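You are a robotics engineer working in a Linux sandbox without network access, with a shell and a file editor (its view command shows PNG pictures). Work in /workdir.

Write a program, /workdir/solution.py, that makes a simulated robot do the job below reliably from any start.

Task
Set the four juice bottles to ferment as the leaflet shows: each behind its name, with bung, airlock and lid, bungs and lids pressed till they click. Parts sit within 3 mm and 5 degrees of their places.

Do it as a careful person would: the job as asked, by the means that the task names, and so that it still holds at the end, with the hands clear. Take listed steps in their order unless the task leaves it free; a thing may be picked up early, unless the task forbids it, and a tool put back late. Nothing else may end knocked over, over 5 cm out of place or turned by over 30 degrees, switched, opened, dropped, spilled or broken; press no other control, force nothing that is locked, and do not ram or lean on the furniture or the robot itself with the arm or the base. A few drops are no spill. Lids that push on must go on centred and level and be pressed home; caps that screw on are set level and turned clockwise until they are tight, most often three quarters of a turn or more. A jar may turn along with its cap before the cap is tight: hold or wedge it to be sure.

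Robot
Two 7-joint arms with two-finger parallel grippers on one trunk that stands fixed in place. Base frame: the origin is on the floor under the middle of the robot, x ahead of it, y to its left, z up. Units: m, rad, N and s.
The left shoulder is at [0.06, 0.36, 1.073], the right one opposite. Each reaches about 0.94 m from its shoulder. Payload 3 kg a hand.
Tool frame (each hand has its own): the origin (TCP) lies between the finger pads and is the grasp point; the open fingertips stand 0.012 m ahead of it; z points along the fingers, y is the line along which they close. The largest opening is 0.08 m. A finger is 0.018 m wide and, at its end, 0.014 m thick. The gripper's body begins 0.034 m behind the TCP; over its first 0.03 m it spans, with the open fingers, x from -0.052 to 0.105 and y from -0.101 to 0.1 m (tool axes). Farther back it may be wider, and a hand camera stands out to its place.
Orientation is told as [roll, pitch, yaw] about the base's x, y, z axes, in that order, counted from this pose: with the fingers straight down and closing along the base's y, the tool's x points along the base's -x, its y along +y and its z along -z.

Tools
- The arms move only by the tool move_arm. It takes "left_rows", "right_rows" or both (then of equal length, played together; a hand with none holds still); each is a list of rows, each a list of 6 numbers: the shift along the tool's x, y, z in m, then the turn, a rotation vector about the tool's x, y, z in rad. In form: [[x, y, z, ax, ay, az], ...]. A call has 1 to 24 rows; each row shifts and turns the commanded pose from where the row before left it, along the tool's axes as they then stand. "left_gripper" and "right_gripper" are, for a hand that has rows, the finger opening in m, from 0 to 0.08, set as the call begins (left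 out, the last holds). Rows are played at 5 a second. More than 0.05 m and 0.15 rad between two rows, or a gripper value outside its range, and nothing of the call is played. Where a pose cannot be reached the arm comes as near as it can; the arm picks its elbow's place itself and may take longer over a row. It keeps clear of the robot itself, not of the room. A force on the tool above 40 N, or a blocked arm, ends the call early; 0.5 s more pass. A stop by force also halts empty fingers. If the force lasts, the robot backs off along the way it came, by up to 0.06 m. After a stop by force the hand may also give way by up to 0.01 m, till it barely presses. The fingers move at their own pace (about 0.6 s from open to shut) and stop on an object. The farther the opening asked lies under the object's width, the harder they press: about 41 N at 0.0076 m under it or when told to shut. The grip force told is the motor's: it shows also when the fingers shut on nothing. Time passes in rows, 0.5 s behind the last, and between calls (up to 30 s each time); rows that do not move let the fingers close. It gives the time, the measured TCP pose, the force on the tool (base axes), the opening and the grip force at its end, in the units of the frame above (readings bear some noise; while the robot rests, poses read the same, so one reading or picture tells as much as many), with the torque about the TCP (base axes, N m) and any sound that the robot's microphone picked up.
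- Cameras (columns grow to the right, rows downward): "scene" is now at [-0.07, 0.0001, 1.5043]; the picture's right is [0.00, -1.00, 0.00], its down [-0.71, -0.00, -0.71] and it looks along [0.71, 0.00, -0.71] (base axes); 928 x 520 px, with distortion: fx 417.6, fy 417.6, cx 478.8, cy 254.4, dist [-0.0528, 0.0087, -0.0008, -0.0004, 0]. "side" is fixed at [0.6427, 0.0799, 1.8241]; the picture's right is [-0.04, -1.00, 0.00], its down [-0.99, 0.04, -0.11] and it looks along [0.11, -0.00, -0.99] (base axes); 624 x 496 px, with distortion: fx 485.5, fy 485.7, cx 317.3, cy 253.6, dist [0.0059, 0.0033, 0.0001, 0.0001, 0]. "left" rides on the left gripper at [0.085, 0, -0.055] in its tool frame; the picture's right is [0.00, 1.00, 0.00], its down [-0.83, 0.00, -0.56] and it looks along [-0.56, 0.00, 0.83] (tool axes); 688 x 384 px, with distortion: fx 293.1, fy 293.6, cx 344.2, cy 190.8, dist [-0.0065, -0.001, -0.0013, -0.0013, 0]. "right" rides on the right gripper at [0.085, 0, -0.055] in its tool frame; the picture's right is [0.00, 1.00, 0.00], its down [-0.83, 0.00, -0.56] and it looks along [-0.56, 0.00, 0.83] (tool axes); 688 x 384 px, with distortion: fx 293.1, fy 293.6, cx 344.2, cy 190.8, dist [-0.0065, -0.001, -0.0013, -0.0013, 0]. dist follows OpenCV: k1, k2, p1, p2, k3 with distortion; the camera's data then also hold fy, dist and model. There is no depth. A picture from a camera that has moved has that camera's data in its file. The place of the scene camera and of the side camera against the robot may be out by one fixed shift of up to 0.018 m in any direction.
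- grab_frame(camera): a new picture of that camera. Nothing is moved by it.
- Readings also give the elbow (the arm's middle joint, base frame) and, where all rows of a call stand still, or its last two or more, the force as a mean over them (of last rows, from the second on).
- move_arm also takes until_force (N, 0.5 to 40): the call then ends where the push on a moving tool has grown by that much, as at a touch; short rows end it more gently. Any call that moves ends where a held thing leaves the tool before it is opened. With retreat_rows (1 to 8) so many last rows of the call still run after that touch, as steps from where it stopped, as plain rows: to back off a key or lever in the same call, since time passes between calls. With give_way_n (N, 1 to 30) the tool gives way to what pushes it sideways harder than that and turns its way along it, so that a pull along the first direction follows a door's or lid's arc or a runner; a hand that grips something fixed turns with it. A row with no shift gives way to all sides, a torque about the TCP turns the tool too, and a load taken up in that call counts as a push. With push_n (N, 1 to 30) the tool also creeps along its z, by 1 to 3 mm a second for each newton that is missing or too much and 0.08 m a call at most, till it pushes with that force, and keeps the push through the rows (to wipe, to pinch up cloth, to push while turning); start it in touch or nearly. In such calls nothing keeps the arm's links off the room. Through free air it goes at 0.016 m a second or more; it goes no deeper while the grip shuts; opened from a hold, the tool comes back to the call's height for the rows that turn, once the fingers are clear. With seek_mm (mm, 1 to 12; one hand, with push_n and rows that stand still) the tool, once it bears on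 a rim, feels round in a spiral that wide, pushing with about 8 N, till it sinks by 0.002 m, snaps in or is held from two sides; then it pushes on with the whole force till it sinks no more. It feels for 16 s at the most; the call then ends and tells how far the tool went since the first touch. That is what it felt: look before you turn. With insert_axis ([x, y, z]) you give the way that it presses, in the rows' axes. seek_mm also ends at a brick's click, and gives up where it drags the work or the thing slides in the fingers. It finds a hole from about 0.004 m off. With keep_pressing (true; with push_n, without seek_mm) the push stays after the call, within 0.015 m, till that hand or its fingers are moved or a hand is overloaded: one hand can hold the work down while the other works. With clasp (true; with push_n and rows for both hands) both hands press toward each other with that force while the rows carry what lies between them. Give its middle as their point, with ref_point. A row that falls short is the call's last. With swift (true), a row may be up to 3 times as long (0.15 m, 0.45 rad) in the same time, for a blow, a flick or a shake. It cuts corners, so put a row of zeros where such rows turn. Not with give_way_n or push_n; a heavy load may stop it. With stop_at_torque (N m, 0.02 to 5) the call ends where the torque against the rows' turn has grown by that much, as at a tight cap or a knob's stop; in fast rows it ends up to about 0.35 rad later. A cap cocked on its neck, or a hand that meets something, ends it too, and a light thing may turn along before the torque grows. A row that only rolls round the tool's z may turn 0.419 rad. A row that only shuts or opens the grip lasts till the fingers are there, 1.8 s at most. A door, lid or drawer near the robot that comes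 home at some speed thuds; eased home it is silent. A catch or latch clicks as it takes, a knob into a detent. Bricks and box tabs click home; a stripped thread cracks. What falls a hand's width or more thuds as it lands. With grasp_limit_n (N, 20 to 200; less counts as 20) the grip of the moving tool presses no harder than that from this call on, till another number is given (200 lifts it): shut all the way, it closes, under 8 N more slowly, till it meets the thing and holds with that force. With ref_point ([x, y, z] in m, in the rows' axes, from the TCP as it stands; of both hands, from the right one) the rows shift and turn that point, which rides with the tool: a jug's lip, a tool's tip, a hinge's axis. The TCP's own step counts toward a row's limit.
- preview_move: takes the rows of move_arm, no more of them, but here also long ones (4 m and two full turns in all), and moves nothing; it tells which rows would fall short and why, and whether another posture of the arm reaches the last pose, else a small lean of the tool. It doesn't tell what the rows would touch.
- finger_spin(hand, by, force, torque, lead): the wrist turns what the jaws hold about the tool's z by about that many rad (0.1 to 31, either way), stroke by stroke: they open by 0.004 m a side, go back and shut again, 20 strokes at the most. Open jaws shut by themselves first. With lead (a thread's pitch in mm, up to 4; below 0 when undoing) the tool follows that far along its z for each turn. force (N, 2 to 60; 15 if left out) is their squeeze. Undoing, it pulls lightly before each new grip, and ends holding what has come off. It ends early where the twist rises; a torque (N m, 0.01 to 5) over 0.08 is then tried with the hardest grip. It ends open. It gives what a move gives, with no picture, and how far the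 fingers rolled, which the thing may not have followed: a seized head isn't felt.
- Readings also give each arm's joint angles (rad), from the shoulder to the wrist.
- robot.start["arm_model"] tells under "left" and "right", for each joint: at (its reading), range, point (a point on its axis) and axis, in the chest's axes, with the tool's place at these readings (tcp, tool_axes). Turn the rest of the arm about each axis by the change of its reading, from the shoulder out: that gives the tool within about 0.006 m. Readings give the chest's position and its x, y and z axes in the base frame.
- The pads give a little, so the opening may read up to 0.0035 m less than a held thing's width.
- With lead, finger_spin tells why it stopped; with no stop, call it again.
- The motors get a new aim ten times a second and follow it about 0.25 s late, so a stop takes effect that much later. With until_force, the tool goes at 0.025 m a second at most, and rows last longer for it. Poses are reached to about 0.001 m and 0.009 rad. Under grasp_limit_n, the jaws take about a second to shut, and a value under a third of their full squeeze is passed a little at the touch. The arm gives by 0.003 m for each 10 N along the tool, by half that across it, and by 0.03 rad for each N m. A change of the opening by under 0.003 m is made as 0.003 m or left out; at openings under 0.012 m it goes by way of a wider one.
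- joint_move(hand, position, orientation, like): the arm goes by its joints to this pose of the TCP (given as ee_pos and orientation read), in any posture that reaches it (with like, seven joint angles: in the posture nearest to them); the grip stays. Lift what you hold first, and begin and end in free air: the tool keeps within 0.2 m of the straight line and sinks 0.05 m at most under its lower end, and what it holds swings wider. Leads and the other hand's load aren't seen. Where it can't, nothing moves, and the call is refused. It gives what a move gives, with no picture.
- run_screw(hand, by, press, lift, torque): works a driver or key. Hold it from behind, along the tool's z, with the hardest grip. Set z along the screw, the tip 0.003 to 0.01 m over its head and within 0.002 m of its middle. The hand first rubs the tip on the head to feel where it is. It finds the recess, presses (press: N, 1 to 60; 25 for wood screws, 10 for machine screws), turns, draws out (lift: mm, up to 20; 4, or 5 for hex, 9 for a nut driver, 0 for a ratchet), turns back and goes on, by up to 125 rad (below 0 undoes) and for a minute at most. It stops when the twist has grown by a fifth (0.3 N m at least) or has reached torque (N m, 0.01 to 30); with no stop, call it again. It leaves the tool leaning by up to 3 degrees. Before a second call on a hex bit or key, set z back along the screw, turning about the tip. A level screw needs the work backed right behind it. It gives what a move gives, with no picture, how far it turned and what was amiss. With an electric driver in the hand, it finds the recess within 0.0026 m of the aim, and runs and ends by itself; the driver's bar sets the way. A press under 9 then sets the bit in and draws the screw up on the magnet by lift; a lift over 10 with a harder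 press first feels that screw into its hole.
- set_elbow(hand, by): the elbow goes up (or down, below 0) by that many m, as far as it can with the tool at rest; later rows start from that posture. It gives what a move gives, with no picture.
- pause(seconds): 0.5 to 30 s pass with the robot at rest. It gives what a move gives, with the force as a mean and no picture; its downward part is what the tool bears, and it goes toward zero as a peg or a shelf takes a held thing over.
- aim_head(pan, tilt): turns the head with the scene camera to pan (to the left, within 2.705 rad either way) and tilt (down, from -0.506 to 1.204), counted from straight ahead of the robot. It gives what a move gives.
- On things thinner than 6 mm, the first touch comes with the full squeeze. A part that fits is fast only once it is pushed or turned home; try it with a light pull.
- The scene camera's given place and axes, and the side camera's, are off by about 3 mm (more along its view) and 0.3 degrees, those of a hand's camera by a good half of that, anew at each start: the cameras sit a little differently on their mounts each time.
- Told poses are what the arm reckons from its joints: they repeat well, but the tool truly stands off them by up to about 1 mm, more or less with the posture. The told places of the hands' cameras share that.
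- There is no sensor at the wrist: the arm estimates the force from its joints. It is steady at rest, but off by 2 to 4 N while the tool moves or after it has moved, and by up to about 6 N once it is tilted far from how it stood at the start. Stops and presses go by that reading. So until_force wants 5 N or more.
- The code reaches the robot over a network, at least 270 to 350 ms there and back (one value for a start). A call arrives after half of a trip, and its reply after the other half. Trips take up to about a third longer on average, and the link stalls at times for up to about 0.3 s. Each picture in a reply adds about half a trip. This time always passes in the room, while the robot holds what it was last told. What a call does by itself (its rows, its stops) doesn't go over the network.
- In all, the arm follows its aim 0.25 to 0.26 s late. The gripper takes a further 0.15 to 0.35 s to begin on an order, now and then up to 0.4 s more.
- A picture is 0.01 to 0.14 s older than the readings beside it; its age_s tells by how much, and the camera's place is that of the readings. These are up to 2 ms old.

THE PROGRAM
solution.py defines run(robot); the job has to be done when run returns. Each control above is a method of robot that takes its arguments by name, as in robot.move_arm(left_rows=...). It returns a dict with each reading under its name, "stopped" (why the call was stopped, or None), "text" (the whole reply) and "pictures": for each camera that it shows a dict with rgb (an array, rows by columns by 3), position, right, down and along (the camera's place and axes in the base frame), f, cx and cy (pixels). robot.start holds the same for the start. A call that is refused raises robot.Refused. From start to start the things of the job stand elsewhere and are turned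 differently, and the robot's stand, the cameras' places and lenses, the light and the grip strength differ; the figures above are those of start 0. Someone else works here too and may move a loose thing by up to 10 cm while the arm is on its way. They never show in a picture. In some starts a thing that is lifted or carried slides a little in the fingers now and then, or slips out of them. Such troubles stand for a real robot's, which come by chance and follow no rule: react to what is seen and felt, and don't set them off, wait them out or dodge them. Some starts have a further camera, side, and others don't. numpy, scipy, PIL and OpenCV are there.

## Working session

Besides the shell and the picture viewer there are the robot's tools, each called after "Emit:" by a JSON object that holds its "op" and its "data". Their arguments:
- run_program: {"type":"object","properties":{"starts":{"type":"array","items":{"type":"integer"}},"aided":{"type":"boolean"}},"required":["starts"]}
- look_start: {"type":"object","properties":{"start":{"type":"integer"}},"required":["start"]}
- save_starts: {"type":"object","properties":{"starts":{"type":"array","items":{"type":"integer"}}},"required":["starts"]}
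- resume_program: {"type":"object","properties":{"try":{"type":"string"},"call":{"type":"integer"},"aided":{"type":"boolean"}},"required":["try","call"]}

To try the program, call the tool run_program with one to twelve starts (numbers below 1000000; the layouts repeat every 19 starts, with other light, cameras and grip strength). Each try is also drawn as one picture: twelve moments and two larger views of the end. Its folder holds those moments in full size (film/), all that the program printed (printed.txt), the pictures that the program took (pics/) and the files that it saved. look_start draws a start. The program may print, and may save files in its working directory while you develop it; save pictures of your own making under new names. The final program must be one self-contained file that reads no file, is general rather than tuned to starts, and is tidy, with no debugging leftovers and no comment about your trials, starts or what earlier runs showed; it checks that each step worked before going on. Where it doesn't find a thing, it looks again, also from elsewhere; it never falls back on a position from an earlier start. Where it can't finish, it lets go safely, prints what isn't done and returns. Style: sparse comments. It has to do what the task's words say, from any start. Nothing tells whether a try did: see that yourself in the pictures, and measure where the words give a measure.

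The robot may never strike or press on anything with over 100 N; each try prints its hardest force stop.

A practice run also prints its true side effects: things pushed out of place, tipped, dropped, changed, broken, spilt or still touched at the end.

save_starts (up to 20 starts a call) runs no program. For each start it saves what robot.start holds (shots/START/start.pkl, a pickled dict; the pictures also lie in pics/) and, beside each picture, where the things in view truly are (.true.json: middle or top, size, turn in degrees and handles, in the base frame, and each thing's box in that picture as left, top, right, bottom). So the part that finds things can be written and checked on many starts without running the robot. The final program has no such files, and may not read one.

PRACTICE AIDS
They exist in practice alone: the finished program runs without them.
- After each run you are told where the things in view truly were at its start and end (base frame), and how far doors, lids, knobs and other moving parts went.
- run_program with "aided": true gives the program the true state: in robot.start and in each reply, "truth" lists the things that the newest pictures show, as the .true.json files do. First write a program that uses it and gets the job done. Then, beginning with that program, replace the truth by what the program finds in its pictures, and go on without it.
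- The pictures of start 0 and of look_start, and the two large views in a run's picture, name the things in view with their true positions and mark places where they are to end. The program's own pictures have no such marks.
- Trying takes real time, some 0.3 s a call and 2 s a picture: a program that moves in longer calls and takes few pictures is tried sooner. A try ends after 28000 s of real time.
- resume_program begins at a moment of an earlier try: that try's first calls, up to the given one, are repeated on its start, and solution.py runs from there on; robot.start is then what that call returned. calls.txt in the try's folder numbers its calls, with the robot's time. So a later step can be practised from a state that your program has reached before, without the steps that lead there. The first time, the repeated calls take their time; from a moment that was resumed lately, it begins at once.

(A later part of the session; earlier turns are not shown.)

```bash
cd /workdir; cat src/b2_chart.py
```

```text
# ---------------------------------------------------------------- finding things

CLEAR_EDGE = {BOTTLE: 0.24, BUNG: 0.3, AIRLOCK: 0.2, AIRLOCK_SIDE: 0.22, LID: 0.3, SOCKET: 0.28}
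LABELS = np.array([(-0.3, -0.65), (0.38, -1.15), (-0.1, 0.65), (1.25, 0.0)])
PLATES = np.array([(-0.05, -0.35), (0.38, -0.95), (0.08, 0.38), (0.8, 0.0)])
STAND_FREEDOMS = freedoms(XY, 0.01, [UP])


def plane(z):
    """Every second cell of the table's map, at this height."""
    xy = np.moveaxis(np.mgrid[:MAP_SHAPE[0]:2, :MAP_SHAPE[1]:2], 0, -1) * CELL + CORNER
    return np.dstack([xy, np.full(xy.shape[:2], z)])


def layers(views, shade, z):
    """For each view, where the level z shows this colour."""
    return np.array([sample(view.shade(shade) * view.open, view.project(plane(z))) for view in views])


def peaks(values, radius, count):
    index = np.argwhere((values == cv2.dilate(values, disc(radius))) & (values > 0))
    return index[np.argsort(-values[tuple(index.T)])[:count]]


def hulls(mask, area):
    filled = np.zeros(mask.shape, np.uint8)
    mask = cv2.morphologyEx(cv2.morphologyEx(np.uint8(mask), cv2.MORPH_OPEN, disc(1)), cv2.MORPH_CLOSE, disc(2))
    for contour in cv2.findContours(mask, cv2.RETR_EXTERNAL, cv2.CHAIN_APPROX_SIMPLE)[0]:
        if cv2.contourArea(contour) > area:
            cv2.fillConvexPoly(filled, cv2.convexHull(contour), 1)
    return filled > 0


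def plausible(match):
    model = match.model
    if isinstance(model, Stand):
        return match.edge > 0.3 and match.fill > 0.4
    return match.edge > CLEAR_EDGE[model.looks] and match.fill > {BOTTLE: 0.15, SOCKET: 0}.get(model.kind, 0.3)


def resting(kind, xy, axis, floor=TABLE):
    return Thing(kind, np.append(xy, 0) - axis * kind.height / 2, axis).set_on(floor)


def resting_freedoms(thing):
    if thing.slot is not None:
        return freedoms(XYZ, (0.005, 0.005, 0.0015), XY, 0.01)
    if thing.lying:
        return freedoms(XYZ, (0.01, 0.01, 0.0002), [UP], 0.2)
    return freedoms(XYZ, (0.01, 0.01, 0.003))


def leaning_freedoms(thing):
    return freedoms(XYZ, (0.01, 0.01, 0.004), [UP, unit(np.cross(UP, thing.axis))], (0.2, 0.08))


def flat_axes(kind, headings):
    """The ways a part lies on a flat top; a bung may also rest on its plug."""
    rises = (0, 0.44) if kind is BUNG else (0,)
    return [unit(level_dir(heading) + rise * UP) for heading in headings for rise in rises]


def settled(thing):
    """The standing thing set on the support that it is next to."""
    floors = np.array([TABLE, BOARD])
    if thing.slot is not None or (thing.kind is AIRLOCK and thing.upright):
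        floors = np.array([BOARD + 0.002 if thing.slot is None else thing.kind.seat])
    gap = min(floors - min(thing.base[2], thing.at(thing.kind.height)[2]), key=abs)
    return thing.moved(gap * UP) if abs(gap) < 0.004 and not thing.lying else thing


def identify(kind, spot, views, solids):
    """The best match for a part near this spot, standing if that fits well, else in any resting pose."""
    best = None
    if spot[2] > STAND_TOP or kind is not AIRLOCK:
        floors = [BOARD + 0.002] if kind is AIRLOCK else [TABLE, BOARD]
        starts = [resting(kind, spot[:2], UP, floor) for floor in floors]
        best = fit(starts, views, solids, grid(XY, 0.016, 0.002), resting_freedoms, keep=2)
        if kind not in (BUNG, LID) or best.edge > 0.55 or best.fill < 0.3:
            return best
    axes = flat_axes(kind, np.radians(np.arange(0, 180 if kind is LID else 360, 15)))
    body = 0.011 if kind is AIRLOCK else 0
    starts = [resting(kind, (spot - body * axis)[:2], axis, TABLE + 0.002) for axis in axes]
    starts += [resting(kind, spot[:2], -UP, floor) for floor in (TABLE, BOARD) if kind is not LID]
    rough = fit(starts, views, solids, grid(XY, 0.012, 0.003), resting_freedoms, keep=4)
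    fallen = refit(rough.model, views, solids, 0.008) if rough.edge > 0.15 and rough.fill > 0.25 else rough
    return best if best and fallen.score <= best.score + 0.03 else fallen


def refit(thing, views, solids, reach):
    """The best match for a known thing within reach of where it was."""
    shifts = grid(XY, reach, max(0.001, reach / 8))
    if thing.lying and thing.slot is None:
        return refit_lying(thing, views, solids, shifts)
    starts = [thing]
    if thing.slot is not None:
        starts += [replace(thing, base=np.append(thing.base[:2], thing.kind.seat), axis=UP)]
    elif thing.kind is not SOCKET and not (thing.kind is AIRLOCK and thing.upright):
        ends = [thing, thing.flipped()] if thing.kind is BUNG else [thing]
        starts = [end.set_on(floor) for end in ends for floor in (TABLE, BOARD)]
    return fit(starts, views, solids, shifts, resting_freedoms)


def refit_lying(thing, views, solids, shifts):
    """It is taken to lie flat unless a leaning pose fits plainly better."""
    kind = thing.kind
    pivot = 0.05 if kind is AIRLOCK else kind.height / 2
    ends, floors = (0,) if kind is LID else (0, np.pi), (TABLE, BOARD)
    headings = [thing.heading + end + turn for end in ends for turn in (-0.3, -0.15, 0, 0.15, 0.3)]
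    poses = [replace(thing, base=thing.at(pivot) - pivot * axis, axis=axis) for axis in flat_axes(kind, headings)]
    flat = fit([pose.set_on(floor) for pose in poses for floor in floors], views, solids, shifts, resting_freedoms)
    pitches = np.linspace(-0.36, 0.36, 7)[:, None] * unit(np.cross(UP, flat.model.axis))
    starts = [flat.model.moved(0, pitch).set_on(floor) for pitch in pitches for floor in floors]
    leaning = fit(starts, views, solids, grid(XY, 0.006, 0.002), leaning_freedoms)
    return leaning if leaning.edge > 1.15 * flat.edge + 0.03 and leaning.model.bottom > TABLE - 0.0015 else flat


def face(lid, view, solids):
    """Turns a lid's record so that its hollow side is where this picture shows it, if it shows a face well."""
    near = lid if dot(view.eye - lid.middle, lid.axis) < 0 else lid.flipped()
    rim = search(replace(near, seen_as=LID_RIM), [view], solids)
    if dot(unit(near.base - view.eye), near.axis) > 0.45 and rim.shown > 0.5:
        adopt(lid, near if rim.edge > 0.2 else near.flipped())
        lid.faced = True


def adopt(thing, model):
    model = settled(model)
    thing.base, thing.axis = model.base, model.axis


def confirm(thing, views, world, reach):
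    """Updates a thing's place from these pictures; false if they show that it is not there."""
    match = refit(thing, views, world.others(thing), reach)
    if plausible(match) and match.shown > 0.2:
        adopt(thing, match.model)
        return True
    return search(thing, views, world.others(thing)).shown < 0.3


def audit(view, world):
    """Raises Trouble if something near the hand is plainly gone from its place."""
    for solid in world.solids:
        if not solid.doubted and solid.shade != 'socket' and np.linalg.norm(solid.middle - view.eye) < 0.35:
            match = search(solid, [view], world.others(solid), grid(XY, 0.004, 0.002))
            if match.shown > 0.5 and match.edge < 0.12 and match.fill < 0.4:
                solid.doubted = True
                raise Trouble(f'something has moved: {solid.shade}')


def inspect(view, hold, first):
    """Updates how the held part sits in the fingers. It counts as slid or turned only on plain evidence."""
    kind, across = hold.thing.kind, view.axes[:, 1]
    hold.squash = max(0, 1 - (view.width + 0.0015) / kind.width) if kind is BUNG else 0
    part, views = hold.placed(view.p, view.axes), [copy(view).put(view.p, view.axes, None)]
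    ways = np.array([np.cross(across, part.axis), part.axis])
    known = [part, replace(first, squash=hold.squash).placed(view.p, view.axes)]
    match = fit(known, views, [], np.zeros((1, 3)), freedoms(ways, (0.0003, 0.001), [across], 0.004))
    slides = np.mgrid[-0.012:0.013:0.002, -min(0.036, kind.height):0.013:0.002].reshape(2, -1).T
    slides = slides[np.argsort(np.linalg.norm(slides, axis=1))] @ ways
    slid = fit([part], views, [], slides, freedoms(ways, 0.002, [across], 0.004))
    starts = [part.swung(view.p, angle * across) for angle in np.radians(np.arange(-40, 41, 5))]
    turned = fit(starts, views, [], slides, freedoms(ways, 0.002, [across], 0.04))
    for rival, margin in ((slid, 0.05), (turned, 0.13)):
        if rival.edge > max(1.25 * match.edge + 0.05, CLEAR_EDGE[part.looks] + margin):
            match = rival
    if match.edge > 0.2:
        hold.base, hold.axis = (match.model.base - view.p) @ view.axes, match.model.axis @ view.axes
    view.put(view.p, view.axes, hold)


def support(views, world):
    """Where a part may be: on the table or a board, give or take what small things hide of them."""
    table = layers(views, 'table', TABLE).max(0) > 0.7
    ground = hulls(table, 3000) & (table | (np.sort(layers(views, 'wood', BOARD), 0)[-2] > 0.7))
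    ground = cv2.morphologyEx(np.uint8(ground), cv2.MORPH_OPEN, disc(1))
    if world.stand:
        ground |= world.stand.holds(plane(TABLE), 0.012)
    return cv2.erode(cv2.morphologyEx(ground, cv2.MORPH_CLOSE, disc(7)), disc(1)) > cv2.dilate(world.leaflet, disc(3))


def halo(thing, views):
    """How much of the pictures just around a thing has its colour too."""
    masks = [view.cover([thing]) for view in views]
    rings = [view.open * (cv2.dilate(mask, disc(8)) > cv2.dilate(mask, disc(3))) for view, mask in zip(views, masks)]
    return np.concatenate([view.shade(thing.shade)[ring > 0] for view, ring in zip(views, rings)]).mean()


def find(kind, views, world):
    """Adds the missing things of a kind to the world, wherever on the table they are."""
    if world.missing(kind) <= 0:
        return
    heights, size = {BOTTLE: (.09,), AIRLOCK: (.05, .019)}.get(kind, (.017,)), 4 if kind is BOTTLE else 2
    allowed, spots = plane(0)[..., 0] > 0.46 if kind is BOTTLE else support(views, world), []
    for z in TABLE + np.array(heights):
        seen = np.sort(layers(views, kind.name, z), 0)[-3:].mean(0)
        blob = cv2.GaussianBlur(seen, (0, 0), size) - cv2.GaussianBlur(seen, (0, 0), 3 * size) - 0.06
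        points = plane(z)
        spots += [(blob[i, j], points[i, j]) for i, j in peaks(blob * allowed, 4, 24)]
    taken = [t for t in world.things if t.kind is not SOCKET] + [t for t in world.ghosts if t.kind is kind]
    matches = []
    for _, spot in sorted(spots, key=lambda pair: -pair[0])[:30]:
        clear = [match.model for match in matches if match.edge > CLEAR_EDGE[match.model.looks] + 0.1]
        if len(clear) >= world.missing(kind):
            break
        if not any(solid.holds(spot, 0.004) for solid in (world.things if kind is BOTTLE else world.solids) + clear):
            match = identify(kind, spot, views, world.solids)
            middle = match.model.middle
            rivals = [other for other in matches if other.model.holds(middle, 0.006)]
            if (plausible(match) and match.shown > 0.8 and allowed[tuple(cells(middle) // 2)]
                    and not any(t.holds(middle, 0.006) for t in taken) and all(match.score > r.score for r in rivals)):
                matches = [other for other in matches if other not in rivals] + [match]
    matches.sort(key=lambda match: (kind is not BOTTLE) * halo(match.model, views) - match.score)
    world.things += [settled(match.model) for match in matches[:world.missing(kind)]]


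def find_sockets(views, world):
    """There is one under each standing airlock, and the empty ones continue that row."""
    def known():
        return [t.base for t in world.things if t.kind is SOCKET]

    def vacant(base):
        return all(np.linalg.norm((base - other)[:2]) > 0.02 for other in known())
    world.things += [Thing(SOCKET, np.append(t.base[:2], BOARD)) for t in world.things
                     if t.kind is AIRLOCK and t.upright and t.slot is None and vacant(t.base)]
    for a, b in permutations(known(), 2):
        for base in (2 * b - a, (a + b) / 2):
            if world.missing(SOCKET) > 0 and vacant(base):
                match = refit(Thing(SOCKET, base), views, world.solids, 0.006)
                world.things += [settled(match.model)] if plausible(match) else []


def find_stand(views, world):
    if world.stand:
        match = fit([world.stand], views, world.things, grid(XY, 0.004, 0.002), STAND_FREEDOMS)
        if match.edge > 0.4 and np.linalg.norm(match.model.middle - world.stand.middle) < 0.008:
            return match.model
    covered = 1 - layers(views, 'table', STAND_TOP - 0.01).max(0)
    covered += np.sort(layers(views, 'stand', STAND_TOP - 0.01), 0)[-3:].mean(0)
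    offsets = np.moveaxis(np.mgrid[-48:49, -48:49], 0, -1) * 2 * CELL
    yaws, responses = np.radians(np.arange(0, 180, 4.0)), []
    for yaw in yaws:
        beyond = (np.abs(offsets @ Stand(np.zeros(2), yaw).axes.T) - STAND_HALF).max(-1)
        inside, around = beyond < 0, (beyond > 0.006) & (beyond < 0.03)
        responses.append(cv2.filter2D(covered, -1, np.float32(inside / inside.sum() - around / around.sum())))
    best, which = np.max(responses, 0), np.argmax(responses, 0)
    starts = [Stand(plane(0)[i, j, :2], yaws[which[i, j]] + turn)
              for i, j in peaks(best, 8, 5) for turn in np.radians(np.arange(-6, 7, 2))]
    match = fit(starts, views, world.things, grid(XY, 0.021, 0.003), STAND_FREEDOMS, keep=6)
    return match.model if plausible(match) else None


def find_stacks(views, world):
    """Sorts the bottles that are in the stand into its slots and finds what sits on them."""
    for thing in list(world.things):
        if thing.kind is BOTTLE:
            near = np.linalg.norm(world.stand.point(SLOTS, 0, BOTTLE.seat) - thing.base, axis=1) < 0.012
            thing.slot = int(np.argmax(near)) if near.any() else None
            adopt(thing, thing)
            thing.home &= thing.slot is not None
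    world.things = [t for t in world.things if t.slot is None
                    or np.linalg.norm((t.base - world.stand.point(SLOTS[t.slot], 0, 0))[:2]) < 0.015]
    for kind in LEVELS[::-1]:
        for slot in range(4):
            seated = Thing(kind, world.seat(slot, kind), slot=slot)
            if not world.stacked(slot, kind) and world.missing(kind) > 0:
                rises = [0] if kind is BOTTLE else np.arange(0, kind.mouth - kind.seat + 0.002, 0.004)
                starts = [seated.moved(rise * UP) for rise in rises]
                match = fit(starts, views, world.solids, grid(XY, 0.004, 0.002), resting_freedoms)
                if plausible(match) and match.shown > 0.3:
                    world.things.append(settled(match.model))
            above = [t for t in world.things if t.slot == slot and t.kind.seat > kind.seat]
            if above:
                if not world.stacked(slot, kind):
                    world.things.append(replace(seated, base=np.append(above[-1].base[:2], kind.seat)))
                world.stacked(slot, kind).home = True


def colours_at(points, views, solids):
    return np.vstack([sample(view.colour, view.project(points[view.sees(points, solids)]))[:, :2] for view in views])


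def likeness(colours, references):
    """The share of these colours that lies nearest to each reference."""
    distance = np.linalg.norm(colours[:, None] - references, axis=-1)
    return ((distance == distance.min(1, keepdims=True)) & (distance < 0.35)).sum(0) / (len(colours) + 3)


def best_order(scores):
    return max(permutations(range(4), len(scores)), key=lambda order: sum(row[i] for row, i in zip(scores, order)))


def name_bottles(views, world):
    bottles, scores = [t for t in world.things if t.kind is BOTTLE], []
    for bottle in bottles:
        label = bottle.circles([(h, 0.031) for h in (.051, .056, .076, .081)], 24)
        fill = [search(replace(bottle, juice=juice), views, world.others(bottle)).fill for juice in JUICES]
        known = [bottle.home and bottle.juice == juice for juice in JUICES]
        scores.append(likeness(colours_at(label, views, world.solids), LABELS) + 0.5 * np.array(fill) + known)
    for bottle, i in zip(bottles, best_order(scores)):
        bottle.juice = JUICES[i]


def read_plates(view, world, side):
    """The names on one side of the stand, or None where that side shows none."""
    along, z = (a.ravel() for a in np.meshgrid(np.linspace(-.026, .026, 14), TABLE + np.linspace(.012, .03, 7)))
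    plates = [world.stand.point(slot + along, side * 0.0405, z) for slot in SLOTS]
    scores = np.array([likeness(colours_at(plate, [view], world.things), PLATES) for plate in plates])
    order = best_order(scores)
    return tuple(JUICES[i] for i in order) if np.sort(scores[range(4), order])[1] > 0.35 else None


def map_ground(views, world):
    """Maps the heights of what is neither stand nor part, the bare table and the leaflet."""
    points = plane(TABLE)
    framed, seen, bare, board, wood, white = (np.zeros(points.shape[:2], np.float32) for _ in range(6))
    for view in views:
        free = view.open * (1 - view.cover(world.solids))
        pixels, raised = view.project(points), view.project(plane(BOARD))
        framed += sample(view.open, pixels) > 0.9
        seen += sample(free, pixels) > 0.9
        bare += sample(view.shade('table') * free, pixels) > 0.7
        white += sample(view.shade('lid') * free, pixels) > 0.5
        board += sample(view.shade('board') * free, raised) > 0.5
        wood += sample(view.shade('wood') * free, raised) > 0.5
    bare = cv2.morphologyEx(np.uint8(bare > 0), cv2.MORPH_OPEN, disc(1)) > 0
    covered = ~bare & (np.cumsum(bare, 0) > 0)
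    boards = hulls(covered & (board > 0.3 * seen), 300) | (covered & (wood > 0.5 * seen))
    cloth = cv2.morphologyEx(np.uint8(covered & (seen > 0) & ~boards), cv2.MORPH_OPEN, disc(3))
    heaps = np.minimum(0.03 + 0.001 * cv2.distanceTransform(cloth, cv2.DIST_L2, 3), 0.05)
    heights = np.where(cloth, heaps, (BOARD - TABLE) * boards)
    # The leaflet leans back from its foot; so may anything in the unseen far part.
    far = covered & (points[..., 0] > 0.88)
    leaflet = hulls(far & (white > 0.5 * seen), 60) | (far & (framed == 0))
    world.leaflet = np.maximum.accumulate(cv2.morphologyEx(np.uint8(leaflet), cv2.MORPH_OPEN, np.ones((3, 15))), 0)
    heights = np.maximum(heights, np.minimum(np.cumsum(world.leaflet, 0) * 2 * CELL * 1.8, 0.28))
    world.clutter, world.bare = (cv2.resize(np.float32(m), MAP_SHAPE[::-1], interpolation=cv2.INTER_NEAREST)
                                 for m in (TABLE + heights, bare))


def chart(views, world):
    """Brings the world up to date; what is still in its place keeps its record."""
    for thing in list(world.things):
        if not confirm(thing, views, world, 0.006):
            world.things.remove(thing)
    find(BOTTLE, views, world)
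    world.stand = find_stand(views, world)
    if world.stand:
        find_stacks(views, world)
    name_bottles(views, world)
    map_ground(views, world)
    find(AIRLOCK, views, world)
    find_sockets(views, world)
    find(BUNG, views, world)
    find(LID, views, world)
    map_ground(views, world)
```

```bash
cd /workdir; cat src/a_base.py
```

```text
"""Sets four juice bottles to ferment: bottles, then bungs, airlocks and lids."""
from copy import copy
from dataclasses import dataclass, field, replace
from functools import lru_cache
from itertools import permutations

import cv2
import numpy as np
from scipy.spatial.transform import Rotation

XYZ = np.eye(3)
XY, UP = XYZ[:2], XYZ[2]
SIDES = {'left': 1, 'right': -1}
TABLE = 0.720
BOARD = TABLE + 0.008
STAND_HALF = np.array([0.159, 0.041])
STAND_TOP = TABLE + 0.045
SLOTS = np.array([-0.114, -0.038, 0.038, 0.114])
CAMERA = np.array([0.085, 0.0, -0.055])
CELL, CORNER, MAP_SHAPE = 0.002, np.array([0.3, -0.8]), (460, 800)
JUICES = ('apple', 'pear', 'plum', 'cherry')


@dataclass(frozen=True)
class Kind:
    name: str
    profile: tuple       # (height, radius) from the base up
    rings: tuple         # (height, radius) of the circular edges that show
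    walls: tuple         # (from, to, radius) of the cylinders that show
    core: tuple          # (height, radius) of inner rings that show the part's colour
    width: float = 0.0   # where it is gripped
    grip: float = 0.0    # height of the lowest fingertip over the base
    squeeze: float = 45
    seat: float = 0.0    # height of the base when it is home
    mouth: float = 0.0   # height of the rim that takes it
    clicks: bool = False

    @property
    def height(self):
        return self.profile[-1][0]

    def radius(self, height):
        z, r = np.array(self.profile).T
        return np.maximum(np.interp(height - 1e-5, z, r), np.interp(height + 1e-5, z, r))


BOTTLE = Kind('bottle', profile=((0, .03), (.1, .03), (.125, .015), (.15, .015)),
              rings=((.004, .03), (.0466, .0304), (.086, .0303), (.102, .0245), (.15, .015), (.15, .0107)),
              walls=((.003, .088, .03), (.126, .149, .015)), core=((.065, .018), (.08, .018), (.095, .016)),
              width=.030, grip=.128, seat=TABLE + .010, mouth=STAND_TOP)
BUNG = Kind('bung', profile=((0, .01), (.012, .01), (.012, .015), (.026, .015)),
            rings=((0, .0093), (.012, .015), (.0258, .015), (.0257, .006)),
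            walls=((.001, .012, .0103), (.012, .026, .015)), core=((.016, .011), (.022, .011)),
            width=.030, grip=.0145, squeeze=20, seat=TABLE + .148, mouth=TABLE + .160, clicks=True)
AIRLOCK = Kind('airlock', profile=((0, .005), (.022, .005), (.022, .015), (.078, .015)),
               rings=((.0003, .003), (.022, .0125), (.024, .015), (.042, .0135), (.062, .009), (.064, .007),
                      (.078, .0142)),
               walls=((.003, .022, .0045), (.024, .076, .015), (.04, .062, .009)),
               core=((.028, .011), (.04, .012), (.052, .012)),
               width=.030, grip=.044, seat=TABLE + .152, mouth=TABLE + .174)
# From the side, an airlock shows its outer shape and its colour better than its inner parts.
AIRLOCK_SIDE = replace(AIRLOCK, rings=((.0003, .003), (.023, .015), (.078, .0146)), walls=AIRLOCK.walls[:2],
                       core=((.012, 0), (.028, .011), (.04, .012), (.055, .012), (.072, .011)))
LID = Kind('lid', profile=((0, .0185), (.013, .0185)), rings=((0, .0185), (.0118, .0185), (.013, .0172)),
           walls=((0, .012, .0185),), core=((.012, .006), (.012, .013), (.006, .0175)),
           width=.037, grip=.0015, seat=TABLE + .220, mouth=TABLE + .230, clicks=True)
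LID_RIM = replace(LID, rings=((0, .015), (0, .0155), (0, .016)), walls=())
SOCKET = Kind('socket', profile=((0, .012), (.024, .012)), rings=((0, .012), (.024, .012), (.024, .0055)),
              walls=((0, .024, .012),), core=((.024, .002),))
LEVELS = (BOTTLE, BUNG, AIRLOCK, LID)


class Trouble(Exception):
    """A step did not work out; the scene has to be looked at again."""


@dataclass(eq=False)
class Thing:
    kind: Kind
    base: np.ndarray
    axis: np.ndarray = field(default_factory=UP.copy)
    juice: str = None
    slot: int = None
    home: bool = False
    passing: bool = False      # rests in a slot on its way from one hand to the other
    doubted: bool = False
    faced: bool = False        # it has been seen which side of a lid is the hollow one
    presses: int = 0
    tried: tuple = ()          # headings of the grasps tried on it where it now is
    pinch: np.ndarray = None   # how a soft part is flattened between the fingers
    seen_as: Kind = None

    @property
    def upright(self):
        return self.axis[2] > 0.9

    @property
    def inverted(self):
        return self.axis[2] < -0.9

    @property
    def lying(self):
        return not (self.upright or self.inverted)

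    @property
    def heading(self):
        return np.arctan2(self.axis[1], self.axis[0]) if self.lying else 0.0

    @property
    def shade(self):
        return self.juice or self.kind.name

    @property
    def looks(self):
        return self.seen_as or (AIRLOCK_SIDE if self.kind is AIRLOCK and self.lying else self.kind)

    @property
    def middle(self):
        return self.at(self.kind.height / 2)

    @property
    def span(self):
        return np.hypot(self.kind.height / 2, max(r for _, r in self.kind.profile))

    @property
    def bottom(self):
        return min(self.at(h)[2] - r * np.hypot(*self.axis[:2]) for h, r in self.kind.profile)

    def at(self, height):
        return self.base + height * self.axis

    def moved(self, shift, turn=(0, 0, 0)):
        axis = Rotation.from_rotvec(turn).apply(self.axis)
        return replace(self, base=self.middle + shift - axis * self.kind.height / 2, axis=axis)

    def swung(self, pivot, turn):
        rotation = Rotation.from_rotvec(turn)
        return replace(self, base=pivot + rotation.apply(self.base - pivot), axis=rotation.apply(self.axis))

    def flipped(self):
        return replace(self, base=self.at(self.kind.height), axis=-self.axis)

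    def set_on(self, floor):
        return self.moved((floor - self.bottom) * UP)

    def holds(self, points, margin=0.0):
        height = (points - self.base) @ self.axis
        off = np.linalg.norm(points - self.at(height[..., None]), axis=-1)
        return (height > -margin) & (height < self.kind.height + margin) & (off < self.kind.radius(height) + margin)

    def spokes(self, toward, angles):
        across = unit(np.cross(self.axis, toward + 1e-7 * np.array([1, 2, 3])))
        return np.cos(angles)[:, None] * np.cross(across, self.axis) + np.sin(angles)[:, None] * across

    def circles(self, rings, count):
        spokes = self.spokes(UP, np.linspace(0, 2 * np.pi, count, endpoint=False))
        return np.vstack([self.at(h) + r * spokes for h, r in rings])

    def core(self):
        return self.circles(self.looks.core, 8)

    def corners(self):
        return self.circles(self.kind.profile, 12)

    def outline(self, eye):
        """Points on the edges that face the eye, and the step along the edge that each stands for."""
        toward, points, steps = eye - self.base, [], []
        for h, r in self.looks.rings:
            count = 2 * int(8 + 400 * r)
            spokes = self.spokes(toward, (np.arange(count) + 0.5) * 2 * np.pi / count)
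            points.append(self.at(h) + r * spokes)
            steps.append(np.cross(self.axis, spokes) * 2 * np.pi * r / count)
        distance = np.linalg.norm(np.cross(toward, self.axis))
        for low, high, r in self.looks.walls:
            if distance > r:
                for spoke in self.spokes(toward, np.arccos(r / distance) * np.array([1, -1])):
                    line = segment(self.at(low) + r * spoke, self.at(high) + r * spoke, 0.004)
                    points.append(line[0])
                    steps.append(line[1])
        points, steps = np.vstack(points), np.vstack(steps)
        rays = points + np.geomspace(0.001, 1.5 * self.span, 16)[:, None, None] * unit(eye - points)
        shown = self.holds(points, -0.004) | ~self.holds(rays, -0.0008).any(0)
        if self.pinch is not None:
            points, steps = self.base + (points - self.base) @ self.pinch, steps @ self.pinch
        return points[shown], steps[shown]


@dataclass(eq=False)
class Stand:
    centre: np.ndarray
    yaw: float
    names: tuple = None
    doubted: bool = False
    shade = 'stand'
    span = 0.17

    @property
    def axes(self):
        c, s = np.cos(self.yaw), np.sin(self.yaw)
        return np.array([[c, s], [-s, c]])

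    @property
    def middle(self):
        return np.append(self.centre, (TABLE + STAND_TOP) / 2)

    def point(self, along, across, z):
        along, across, z = np.broadcast_arrays(along, across, z)
        xy = self.centre + np.stack([along, across], -1) @ self.axes
        return np.concatenate([xy, z[..., None]], -1)

    def moved(self, shift, turn=(0, 0, 0)):
        return replace(self, centre=self.centre + shift[:2], yaw=self.yaw + turn[2])

    def holds(self, points, margin=0.0):
        inside = (np.abs((points[..., :2] - self.centre) @ self.axes.T) < STAND_HALF + margin).all(-1)
        return inside & (points[..., 2] < STAND_TOP + margin)

    def corners(self):
        along, across = (STAND_HALF * [(1, 1), (1, -1), (-1, -1), (-1, 1)]).T
        return np.vstack([self.point(along, across, z) for z in (TABLE, STAND_TOP)])

    def core(self):
        along, across = np.meshgrid(np.linspace(-.152, .152, 17), (-.036, .036))
        return np.vstack([self.point(along.ravel(), across.ravel(), STAND_TOP),
                          self.point(np.linspace(-.152, .152, 5), 0, STAND_TOP)])

    def outline(self, eye):
        ends = [((-.155, .155), side * y) for y in (.0331, .0391) for side in (1, -1)]
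        ends += [(side * x, (-.03, .03)) for x in (.005, .071, .081, .147, .157) for side in (1, -1)]
        lines = [segment(*self.point(*end, STAND_TOP), 0.008) for end in ends]
        return tuple(np.vstack(part) for part in zip(*lines))


@dataclass
class World:
    stand: Stand = None
    things: list = field(default_factory=list)
    clutter: np.ndarray = None
    bare: np.ndarray = None
    leaflet: np.ndarray = None
    ghosts: list = field(default_factory=list)   # things that a close look did not bear out

    @property
    def solids(self):
        return self.things + ([self.stand] if self.stand else [])

    def others(self, solid):
        return [other for other in self.solids if other is not solid]

    def forget(self, kind):
        self.things = [t for t in self.things if t.kind is not kind or t.slot is not None]
        self.ghosts.clear()

    def missing(self, kind):
        return 4 - sum(t.kind is kind for t in self.things)

    def done(self, slot, kind):
        return any(t.slot == slot and t.kind is kind and t.home for t in self.things)

    def stacked(self, slot, kind):
        return next((t for t in self.things if t.slot == slot and t.kind is kind), None)

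    def under(self, slot, kind):
        return self.stand if kind is BOTTLE else self.stacked(slot, LEVELS[LEVELS.index(kind) - 1])

    def seat(self, slot, kind):
        """Where the base of this kind of part belongs in a slot."""
        under = self.under(slot, kind)
        top = under.at(under.kind.height) if isinstance(under, Thing) else self.stand.point(SLOTS[slot], 0, 0)
        return np.append(top[:2], kind.seat)

    def sits_well(self, thing):
        off = thing.base - self.seat(thing.slot, thing.kind)
        return (np.hypot(*off[:2]) < (0.0022 if thing.kind is BOTTLE else 0.006)
                and abs(off[2]) < 0.004 and thing.axis[2] > np.cos(0.1))


def unit(v):
    return v / np.maximum(np.linalg.norm(v, axis=-1, keepdims=True), 1e-9)


def dot(a, b):
    return (a * b).sum(-1)


def segment(start, end, spacing):
    count = int(np.linalg.norm(end - start) / spacing) + 1
    step = (end - start) / count
    return start + (np.arange(count)[:, None] + 0.5) * step, np.tile(step, (count, 1))


def level_dir(heading):
    heading = np.asarray(heading, float)
    return np.stack([np.cos(heading), np.sin(heading), np.zeros_like(heading)], -1)


def tool_axes(heading, tilt):
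    """Tool axes as columns. The fingers lean by tilt toward heading; the camera is on the other side."""
    heading, tilt = np.broadcast_arrays(heading, tilt)
    ahead, c, s = level_dir(heading), np.cos(tilt)[..., None], np.sin(tilt)[..., None]
    return np.stack([-c * ahead - s * UP, np.cross(UP, ahead), s * ahead - c * UP], -1)


def tip_drop(tilt):
    return 0.012 * np.cos(tilt) + 0.009 * np.abs(np.sin(tilt))


@dataclass
class Pose:
    p: np.ndarray
    heading: float
    tilt: float

    @property
    def axes(self):
        return tool_axes(self.heading, self.tilt)

    def moved(self, by):
        return Pose(self.p + by, self.heading, self.tilt)


@dataclass
class Hold:
    """How a part sits in the fingers: its base and axis in tool axes."""
    thing: Thing
    base: np.ndarray
    axis: np.ndarray
    squash: float = 0.0

    @property
    def tilt(self):
        """The hand's tilt at which the part is upright."""
        return np.arctan2(-self.axis[0], -self.axis[2])

    def pose(self, base, heading):
        return Pose(base - tool_axes(heading, self.tilt) @ self.base, heading, self.tilt)

    def placed(self, p, axes):
        pinch = XYZ - self.squash * np.outer(axes[:, 1], axes[:, 1])
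        looks = AIRLOCK_SIDE if self.thing.kind is AIRLOCK and self.tilt > 0.45 else self.thing.kind
        return replace(self.thing, base=p + axes @ self.base, axis=axes @ self.axis, pinch=pinch, seen_as=looks)

    def points(self):
        kind = self.thing.kind
        heights = np.union1d([h for h, _ in kind.profile], np.arange(0, kind.height, 0.015))
        return self.placed(np.zeros(3), XYZ).circles([(h, kind.radius(h)) for h in heights] + [(0, 0)], 16)


def hold_at(thing, p, axes):
    """The hold that results when the fingers close here: they centre the part and square it up."""
    middle, axis = (thing.middle - p) @ axes * (1, 0, 1), thing.axis @ axes
    axis = unit(axis * ((0, 1, 0) if abs(axis[1]) > 0.8 else (1, 0, 1)))
    return Hold(thing, middle - axis * thing.kind.height / 2, axis)


def cells(points):
    index = np.rint((points[..., :2] - CORNER) / CELL).astype(int)
    return np.clip(index, 0, np.array(MAP_SHAPE) - 1)


def disc(radius):
    return cv2.getStructuringElement(cv2.MORPH_ELLIPSE, (2 * radius + 1,) * 2)
```

```bash
cd /workdir; cat src/b_vision.py src/d_arm.py
```

```text
# ---------------------------------------------------------------- seeing

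# Colour ranges: log(red / green), log(blue / green) and log brightness, less those of the table top.
SHADES = {
    'table': [((-.10, .12), (-.15, .15), (-1.2, .6))],
    'board': [((.25, .50), (-.35, .04), (-.05, 1.0))],
    'wood': [((.18, .60), (-.45, .08), (-.9, 1.0))],
    'stand': [((.30, .66), (-.62, -.02), (-1.3, .45))],
    'socket': [((.20, .80), (-.70, .15), (-2.5, -.55))],
    'bung': [((.68, 1.2), (-.66, -.03), (-1.5, .6))],
    'airlock': [((-.03, .28), (.06, .36), (-.6, .6))],
    'lid': [((.08, .42), (-.02, .45), (-.3, 1.3)), ((.12, .30), (-.10, .30), (-.7, .1))],
    'apple': [((-.55, .05), (-1.1, -.32), (-1.4, .3)), ((.38, .65), (-1.6, -.50), (-1.2, .4))],
    'pear': [((.25, .52), (-1.7, -.70), (-1.2, .3)), ((.20, .41), (-.85, -.28), (-.8, .6))],
    'plum': [((-.45, .25), (.38, 1.2), (-1.4, .2)), ((.55, 1.6), (.08, .80), (-1.7, .1))],
    'cherry': [((.90, 2.3), (-.16, .33), (-1.7, .1))],
}
SHADES['bottle'] = [box for juice in JUICES for box in SHADES[juice]]

# Edges of a finger pad in the tool frame, y counted from the pad's face.
PAD_EDGES = np.array([((7, 1.5, 11.1), (7, 8.5, 11.1)), ((7, 10.5, 9), (7, 10.6, -4)), ((5, 7.85, -6), (-5, 7.85, -6)),
                      ((-7.7, 1.5, -6), (-7.7, 6.5, -6)), ((-7.7, -.45, -5), (-7.7, -.45, -2))]) / 1000
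FINGER_PARTS = np.array([[(x, y, z) for x in (-8, 8) for y, z in corners] for corners in (
    ((-.5, 11.5), (15, 11.5), (15, -6.5), (-.5, -6.5)), ((7, -6), (17, -6), (35, -34), (10, -34)))]) / 1000


def sample(image, pixels):
    count = pixels.size // 2
    flat = np.resize(pixels.astype(np.float32), (count // 512 + 1, 512, 2))
    values = cv2.remap(image, flat, None, cv2.INTER_LINEAR).reshape(-1, *image.shape[2:])
    return values[:count].reshape(pixels.shape[:-1] + image.shape[2:])


def grid(directions, reach, step):
    ticks = step * np.arange(-round(reach / step), round(reach / step) + 1)
    mesh = np.stack(np.meshgrid(*[ticks] * len(directions)), -1).reshape(-1, len(directions))
    return mesh[np.linalg.norm(mesh, axis=1) < reach + step / 2] @ np.array(directions)


class Camera:
    """A hand camera: how it sits on the gripper and how it renders the table's colour."""

    def __init__(self, picture, arm):
        self.place = (np.array(picture['position']) - arm.p) @ arm.axes
        self.axes = np.array([picture[key] for key in ('right', 'down', 'along')]) @ arm.axes
        self.table = None
        self.calibrated = False

    def calibrate(self, view):
        """Finds the camera's true place from where the finger pads show in its picture."""
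        pads = Pads(view.p, view.axes, view.width)
        shifts = grid(view.axes.T, 0.008, 0.001)
        match = fit([pads], [view], [], shifts, freedoms(view.axes.T, 0.005))
        if match.edge > 0.5:
            self.place = self.place - (match.model.middle - view.p) @ view.axes
            self.calibrated = True

    def balance(self, colour):
        sparse = colour[::4, ::4].reshape(-1, 3)
        if self.table is None:
            green = sparse[((sparse[:, :2] > -0.5) & (sparse[:, :2] < -0.07)).all(1)]
            self.table = np.median(green, 0) if len(green) else np.median(sparse, 0)
        green = sparse[(np.abs(sparse[:, :2] - self.table[:2]) < 0.08).all(1)]
        if len(green) > 0.04 * len(sparse):
            self.table = np.median(green, 0)
        return colour - self.table


@dataclass(eq=False)
class Pads:
    middle: np.ndarray
    axes: np.ndarray
    width: float
    shade = None

    def moved(self, shift, turn=None):
        return replace(self, middle=self.middle + shift)

    def outline(self, eye):
        ends = np.vstack([(PAD_EDGES + (0, self.width / 2, 0)) * (1, side, 1) for side in (1, -1)])
        lines = [segment(*(self.middle + pair @ self.axes.T), 0.001) for pair in ends]
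        return tuple(np.vstack(part) for part in zip(*lines))


class View:
    """One picture with its place in the room, its edges and its colours."""

    def __init__(self, picture, camera, arm, hold=None):
        lens = np.array([[picture['f'], 0, picture['cx'] - 0.5],
                         [0, picture.get('fy', picture['f']), picture['cy'] - 0.5], [0, 0, 1]])
        self.focal, self.lens, self.place, self.width = lens[0, 0], lens @ camera.axes, camera.place, arm.width
        self.put(arm.p, arm.axes, hold)
        rgb = cv2.undistort(np.array(picture['rgb'], np.float32), lens, np.array(picture.get('dist', [0] * 5), float))
        rgb = cv2.GaussianBlur(rgb, (0, 0), 0.7)
        red, green, blue = np.log(rgb + 6).transpose(2, 0, 1)
        self.colour = camera.balance(np.dstack([red - green, blue - green, (red + green + blue) / 3]))
        # Edges are kept as doubled angles, scaled so that every clear edge peaks near one.
        gx, gy = (cv2.Sobel(rgb, -1, *order, scale=1 / 8) for order in ((1, 0), (0, 1)))
        edges = np.dstack([(gx * gx - gy * gy).sum(-1), 2 * (gx * gy).sum(-1)])
        peak = cv2.dilate(np.linalg.norm(edges, axis=-1), np.ones((5, 5)))
        noise = (0.025 * (cv2.blur(rgb.mean(-1), (9, 9)) + 30)) ** 2
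        self.maps = {0: edges / (peak + noise)[..., None]}
        self.open = np.zeros(peak.shape, np.float32)
        self.open[4:-4, 4:-4] = 1
        if camera.calibrated:
            for part in np.vstack([(FINGER_PARTS + (0, arm.width / 2, 0)) * (1, side, 1) for side in (1, -1)]):
                hull = cv2.convexHull(self.project(arm.p + part @ arm.axes.T).astype(np.int32))
                cv2.fillConvexPoly(self.open, hull, 0)
                cv2.polylines(self.open, [hull], True, 0, 5)

    def put(self, p, axes, hold):
        self.p, self.axes, self.eye, self.matrix = p, axes, p + axes @ self.place, self.lens @ axes.T
        self.load = [hold.placed(p, axes)] if hold else []
        return self

    def project(self, points):
        ray = (points - self.eye) @ self.matrix.T
        return ray[..., :2] / np.maximum(ray[..., 2:], 1e-3)

    def cover(self, solids):
        mask = np.zeros(self.open.shape, np.uint8)
        for solid in solids:
            pixels = np.clip(self.project(solid.corners()), -3000, 3000)
            cv2.fillConvexPoly(mask, cv2.convexHull(pixels.astype(np.int32)), 1)
        return mask

    def shade(self, name):
        if name not in self.maps:
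            masks = [cv2.inRange(self.colour, *map(tuple, np.transpose(box))) for box in SHADES[name]]
            self.maps[name] = cv2.blur(np.max(masks, 0).astype(np.float32) / 255, (3, 3))
        return self.maps[name]

    def edge(self, pixels, normals, blur=0):
        """How clearly the picture has an edge across each normal."""
        if blur not in self.maps:
            self.maps[blur] = cv2.GaussianBlur(self.maps[0], (0, 0), blur) * (1 + blur ** 2) ** 0.5
        values, (x, y) = sample(self.maps[blur], pixels), normals.T
        return values[..., 0] * (x * x - y * y) + values[..., 1] * (2 * x * y)

    def sees(self, points, solids=()):
        seen = sample(self.open, self.project(points)) > 0.99
        way = unit(self.eye - points)
        for solid in [*solids, *self.load] if seen.any() else []:
            along = dot(solid.middle - points, way)
            off = np.linalg.norm(points + along[..., None] * way - solid.middle, axis=-1)
            near = seen & (off < solid.span) & (along > -solid.span)
            if near.any():
                through = np.linspace(-1, 1, 17 + int(200 * solid.span))[:, None] * solid.span
                reach = np.maximum(along[near] + through, 0.002)
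                seen[near] = ~solid.holds(points[near] + reach[..., None] * way[near], -0.0005).any(0)
        return seen


@dataclass(eq=False)
class Match:
    model: object
    edge: float      # share of the outline that lies on edges
    fill: float      # share of the inside that has the right colour
    shown: float     # how many whole outlines the pictures show

    @property
    def score(self):
        return self.edge + 0.5 * self.fill


def freedoms(shifts=(), size=0.01, turns=(), angle=0.1):
    """Ways in which a model may move, as rows of shift and turn, each scaled to its likely size."""
    sizes, angles = np.broadcast_to(size, len(shifts)), np.broadcast_to(angle, len(turns))
    return np.array([np.r_[s * way, 0, 0, 0] for s, way in zip(sizes, shifts)]
                    + [np.r_[0, 0, 0, a * way] for a, way in zip(angles, turns)])


def sightings(model, views, solids):
    """For each view: the unhidden outline points, their normals and their lengths in the picture."""
    for view in views:
        points, steps = model.outline(view.eye)
        seen = view.sees(points, solids)
        if seen.any():
            run = 100 * (view.project(points[seen] + steps[seen] / 100) - view.project(points[seen]))
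            yield view, points[seen], unit(run)[:, ::-1] * (1, -1), np.linalg.norm(run, axis=1), seen.mean()


def search(model, views, solids, shifts=np.zeros((1, 3))):
    """The best of these shifts of the model."""
    step = np.sort(np.linalg.norm(shifts, axis=1))[min(1, len(shifts) - 1)]
    edge, fill, length, count, shown = np.zeros(len(shifts)), np.full(len(shifts), 0.2), 1e-6, 0.5, 0
    for view, points, normals, lengths, share in sightings(model, views, solids):
        blur = int(0.5 * step * view.focal / np.linalg.norm(model.middle - view.eye) + 0.3)
        edge += view.edge(view.project(points + shifts[:, None]), normals, blur) @ lengths
        length, shown = length + lengths.sum(), shown + share
        if model.shade:
            core = model.core()
            core = core[view.sees(core, solids)]
            fill += sample(view.shade(model.shade), view.project(core + shifts[:, None])).sum(1)
            count += len(core)
    best = np.argmax(edge / length + 0.5 * fill / count)
    return Match(model.moved(shifts[best]), edge[best] / length, fill[best] / count, shown)


def align(model, views, solids, free):
    """Moves the model by least squares till its outline lies on the nearest edges."""
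    start, amounts = model, np.zeros(len(free))
    for reach in (2.5, 2.0, 1.5, 1.2, 1.0, 1.0):
        normal, pull = np.eye(len(free)), -amounts
        offsets = reach * np.linspace(-2.5, 2.5, 21)[:, None]
        for view, points, normals, lengths, _ in sightings(model, views, solids):
            pixels = view.project(points)
            weight = np.maximum(view.edge(pixels + offsets[..., None] * normals, normals), 0) ** 2
            weight *= np.exp(-0.5 * (offsets / reach) ** 2)
            miss = (weight * offsets).sum(0) / (weight.sum(0) + 1e-9)
            motion = free[:, None, :3] + np.cross(free[:, None, 3:], points - model.middle)
            slope = 100 * dot(view.project(points + motion / 100) - pixels, normals)
            weighted = slope * weight.max(0) * lengths / 8
            normal, pull = normal + weighted @ slope.T, pull + weighted @ miss
        amounts = amounts + np.linalg.solve(normal, pull)
        model = start.moved(*np.split(amounts @ free, 2))
    return search(model, views, solids)


def fit(starts, views, solids, shifts, free, keep=3):
    """The best match for a model that is tried in each of several poses at each shift."""
    rough = sorted((search(model, views, solids, shifts) for model in starts), key=lambda match: -match.score)
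    return max((align(match.model, views, solids, free(match.model) if callable(free) else free)
                for match in rough[:keep]), key=lambda match: match.score)


# ---------------------------------------------------------------- arms

class Arm:
    """One arm with its camera and its load. It keeps track of the commanded pose, since rows are steps from it."""

    def __init__(self, robot, hand):
        self.robot, self.hand = robot, hand
        self.camera = self.hold = None
        self.clicked = False
        self.read(robot.start)
        self.resync()

    def read(self, reply):
        hand = self.hand
        self.p = np.array(reply[hand + '_ee_pos'])
        self.axes = Rotation.from_euler('xyz', reply[hand + '_orientation']).as_matrix() * (-1, 1, -1)
        self.force = np.array(reply.get(hand + '_mean force') or reply[hand + '_ft_force'])
        self.width, self.elbow = reply[hand + '_grip_width'], np.array(reply[hand + '_elbow'])
        self.stopped = reply.get('stopped')
        self.short = 'out of reach' in reply.get('text', '')
        self.clicked |= any(sound in str(reply.get('heard')) for sound in ('snap', 'click'))

    def resync(self):
        self.aim_p, self.aim_axes = self.p, self.axes

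    @property
    def pose(self):
        x, y, z = self.aim_axes.T
        ahead = np.cross(y, UP)
        return Pose(self.aim_p, np.arctan2(ahead[1], ahead[0]), np.arctan2(-x[2], -z[2]))

    def look(self):
        picture = self.robot.grab_frame(camera=self.hand)['pictures'][self.hand]
        self.camera = self.camera or Camera(picture, self)
        if not self.camera.calibrated and not self.hold:
            self.camera.calibrate(View(picture, self.camera, self))
        return View(picture, self.camera, self, self.hold)

    def steps_to(self, pose, step):
        turn = Rotation.from_matrix(self.aim_axes.T @ pose.axes).as_rotvec()
        return max(np.linalg.norm(pose.p - self.aim_p) / step, np.linalg.norm(turn) / 0.14), turn

    def rows(self, pose, step=0.045):
        count, turn = self.steps_to(pose, step)
        count = max(1, int(np.ceil(count - 1e-6)))
        rows, shift = [], (pose.p - self.aim_p) / count
        for _ in range(count):
            rows.append([*map(float, shift @ self.aim_axes), *map(float, turn / count)])
            self.aim_axes = self.aim_axes @ Rotation.from_rotvec(turn / count).as_matrix()
        self.aim_p, self.aim_axes = pose.p, pose.axes
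        return rows

    def play(self, rows, opening=None, **options):
        if opening is not None:
            options[self.hand + '_gripper'] = float(opening)
        for i in range(0, len(rows), 24):
            try:
                self.read(self.robot.move_arm(**{self.hand + '_rows': rows[i:i + 24]}, **options))
            except self.robot.Refused as refusal:
                self.stopped = str(refusal)
            if self.hold and (self.width < 0.007 or 'left the tool' in (self.stopped or '')):
                self.hold, self.stopped = None, 'the part slipped out'
            if self.stopped or self.short:
                break
        if self.short or (self.stopped and 'as much as was asked' not in self.stopped):
            self.resync()
            raise Trouble(self.stopped or 'a pose was out of reach')

    def move(self, pose, step=0.045, opening=None):
        self.play(self.rows(pose, step) + still(2), opening)

    def follow(self, path, goal, opening=None):
        rows = self.rows(path[0])
        rows += still(1) if np.abs(rows).max() > 0.004 else []
        for pose, after in zip(path[1:], path[2:] + [None]):
            if after is None or self.steps_to(after, 0.045)[0] > 1:
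                rows += self.rows(pose)
        self.play(rows + still(2), opening)
        wrist = posture(self.hand, self.p, self.axes)[0]
        if self.elbow[2] < min(elbow_at(self.hand, wrist, 0.6)[2] - 0.01, 1.25):
            self.raise_elbow()
        if np.linalg.norm(self.aim_p - goal.p) > 1e-6:
            self.move(goal)
        if np.linalg.norm(self.p - goal.p) > 0.003:
            self.resync()
            self.move(goal)

    def descend(self, pose):
        """Goes across at the present height, then straight down, where nothing should be met."""
        self.play(self.rows(pose.moved((self.aim_p[2] - pose.p[2]) * UP)) + still(1))
        self.play(self.rows(pose, 0.005) + still(2), until_force=12)
        if self.stopped:
            self.resync()
            raise Trouble('something is in the way')

    def trim(self, pose):
        """Goes to a pose nearby, allowing for how far the tool stands off its commanded place."""
        self.aim_p = self.aim_p + (self.p - self.aim_p) * (1, 1, 0)
        self.play(self.rows(pose))

    def feel(self, goal, force, slow=0.006):
        """Goes to goal until something is touched, slowly on the last stretch; true at a touch."""
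        start, way = self.aim_p, unit(goal.p - self.aim_p)
        rows = self.rows(goal.moved(-slow * way), 0.005) if dot(goal.p - start, way) > slow else []
        self.play(rows + self.rows(goal, 0.0016), until_force=force)
        if self.stopped:
            self.aim_p = start + dot(self.p - start, way) * way
        return bool(self.stopped)

    def close(self, squeeze):
        self.play(still(8), 0.0, grasp_limit_n=squeeze)

    def open(self, opening):
        self.hold = None
        self.play(still(4), opening)

    def raise_elbow(self):
        self.read(self.robot.set_elbow(hand=self.hand, by=0.3))
        self.resync()


def still(count):
    return [[0.0] * 6] * count
```

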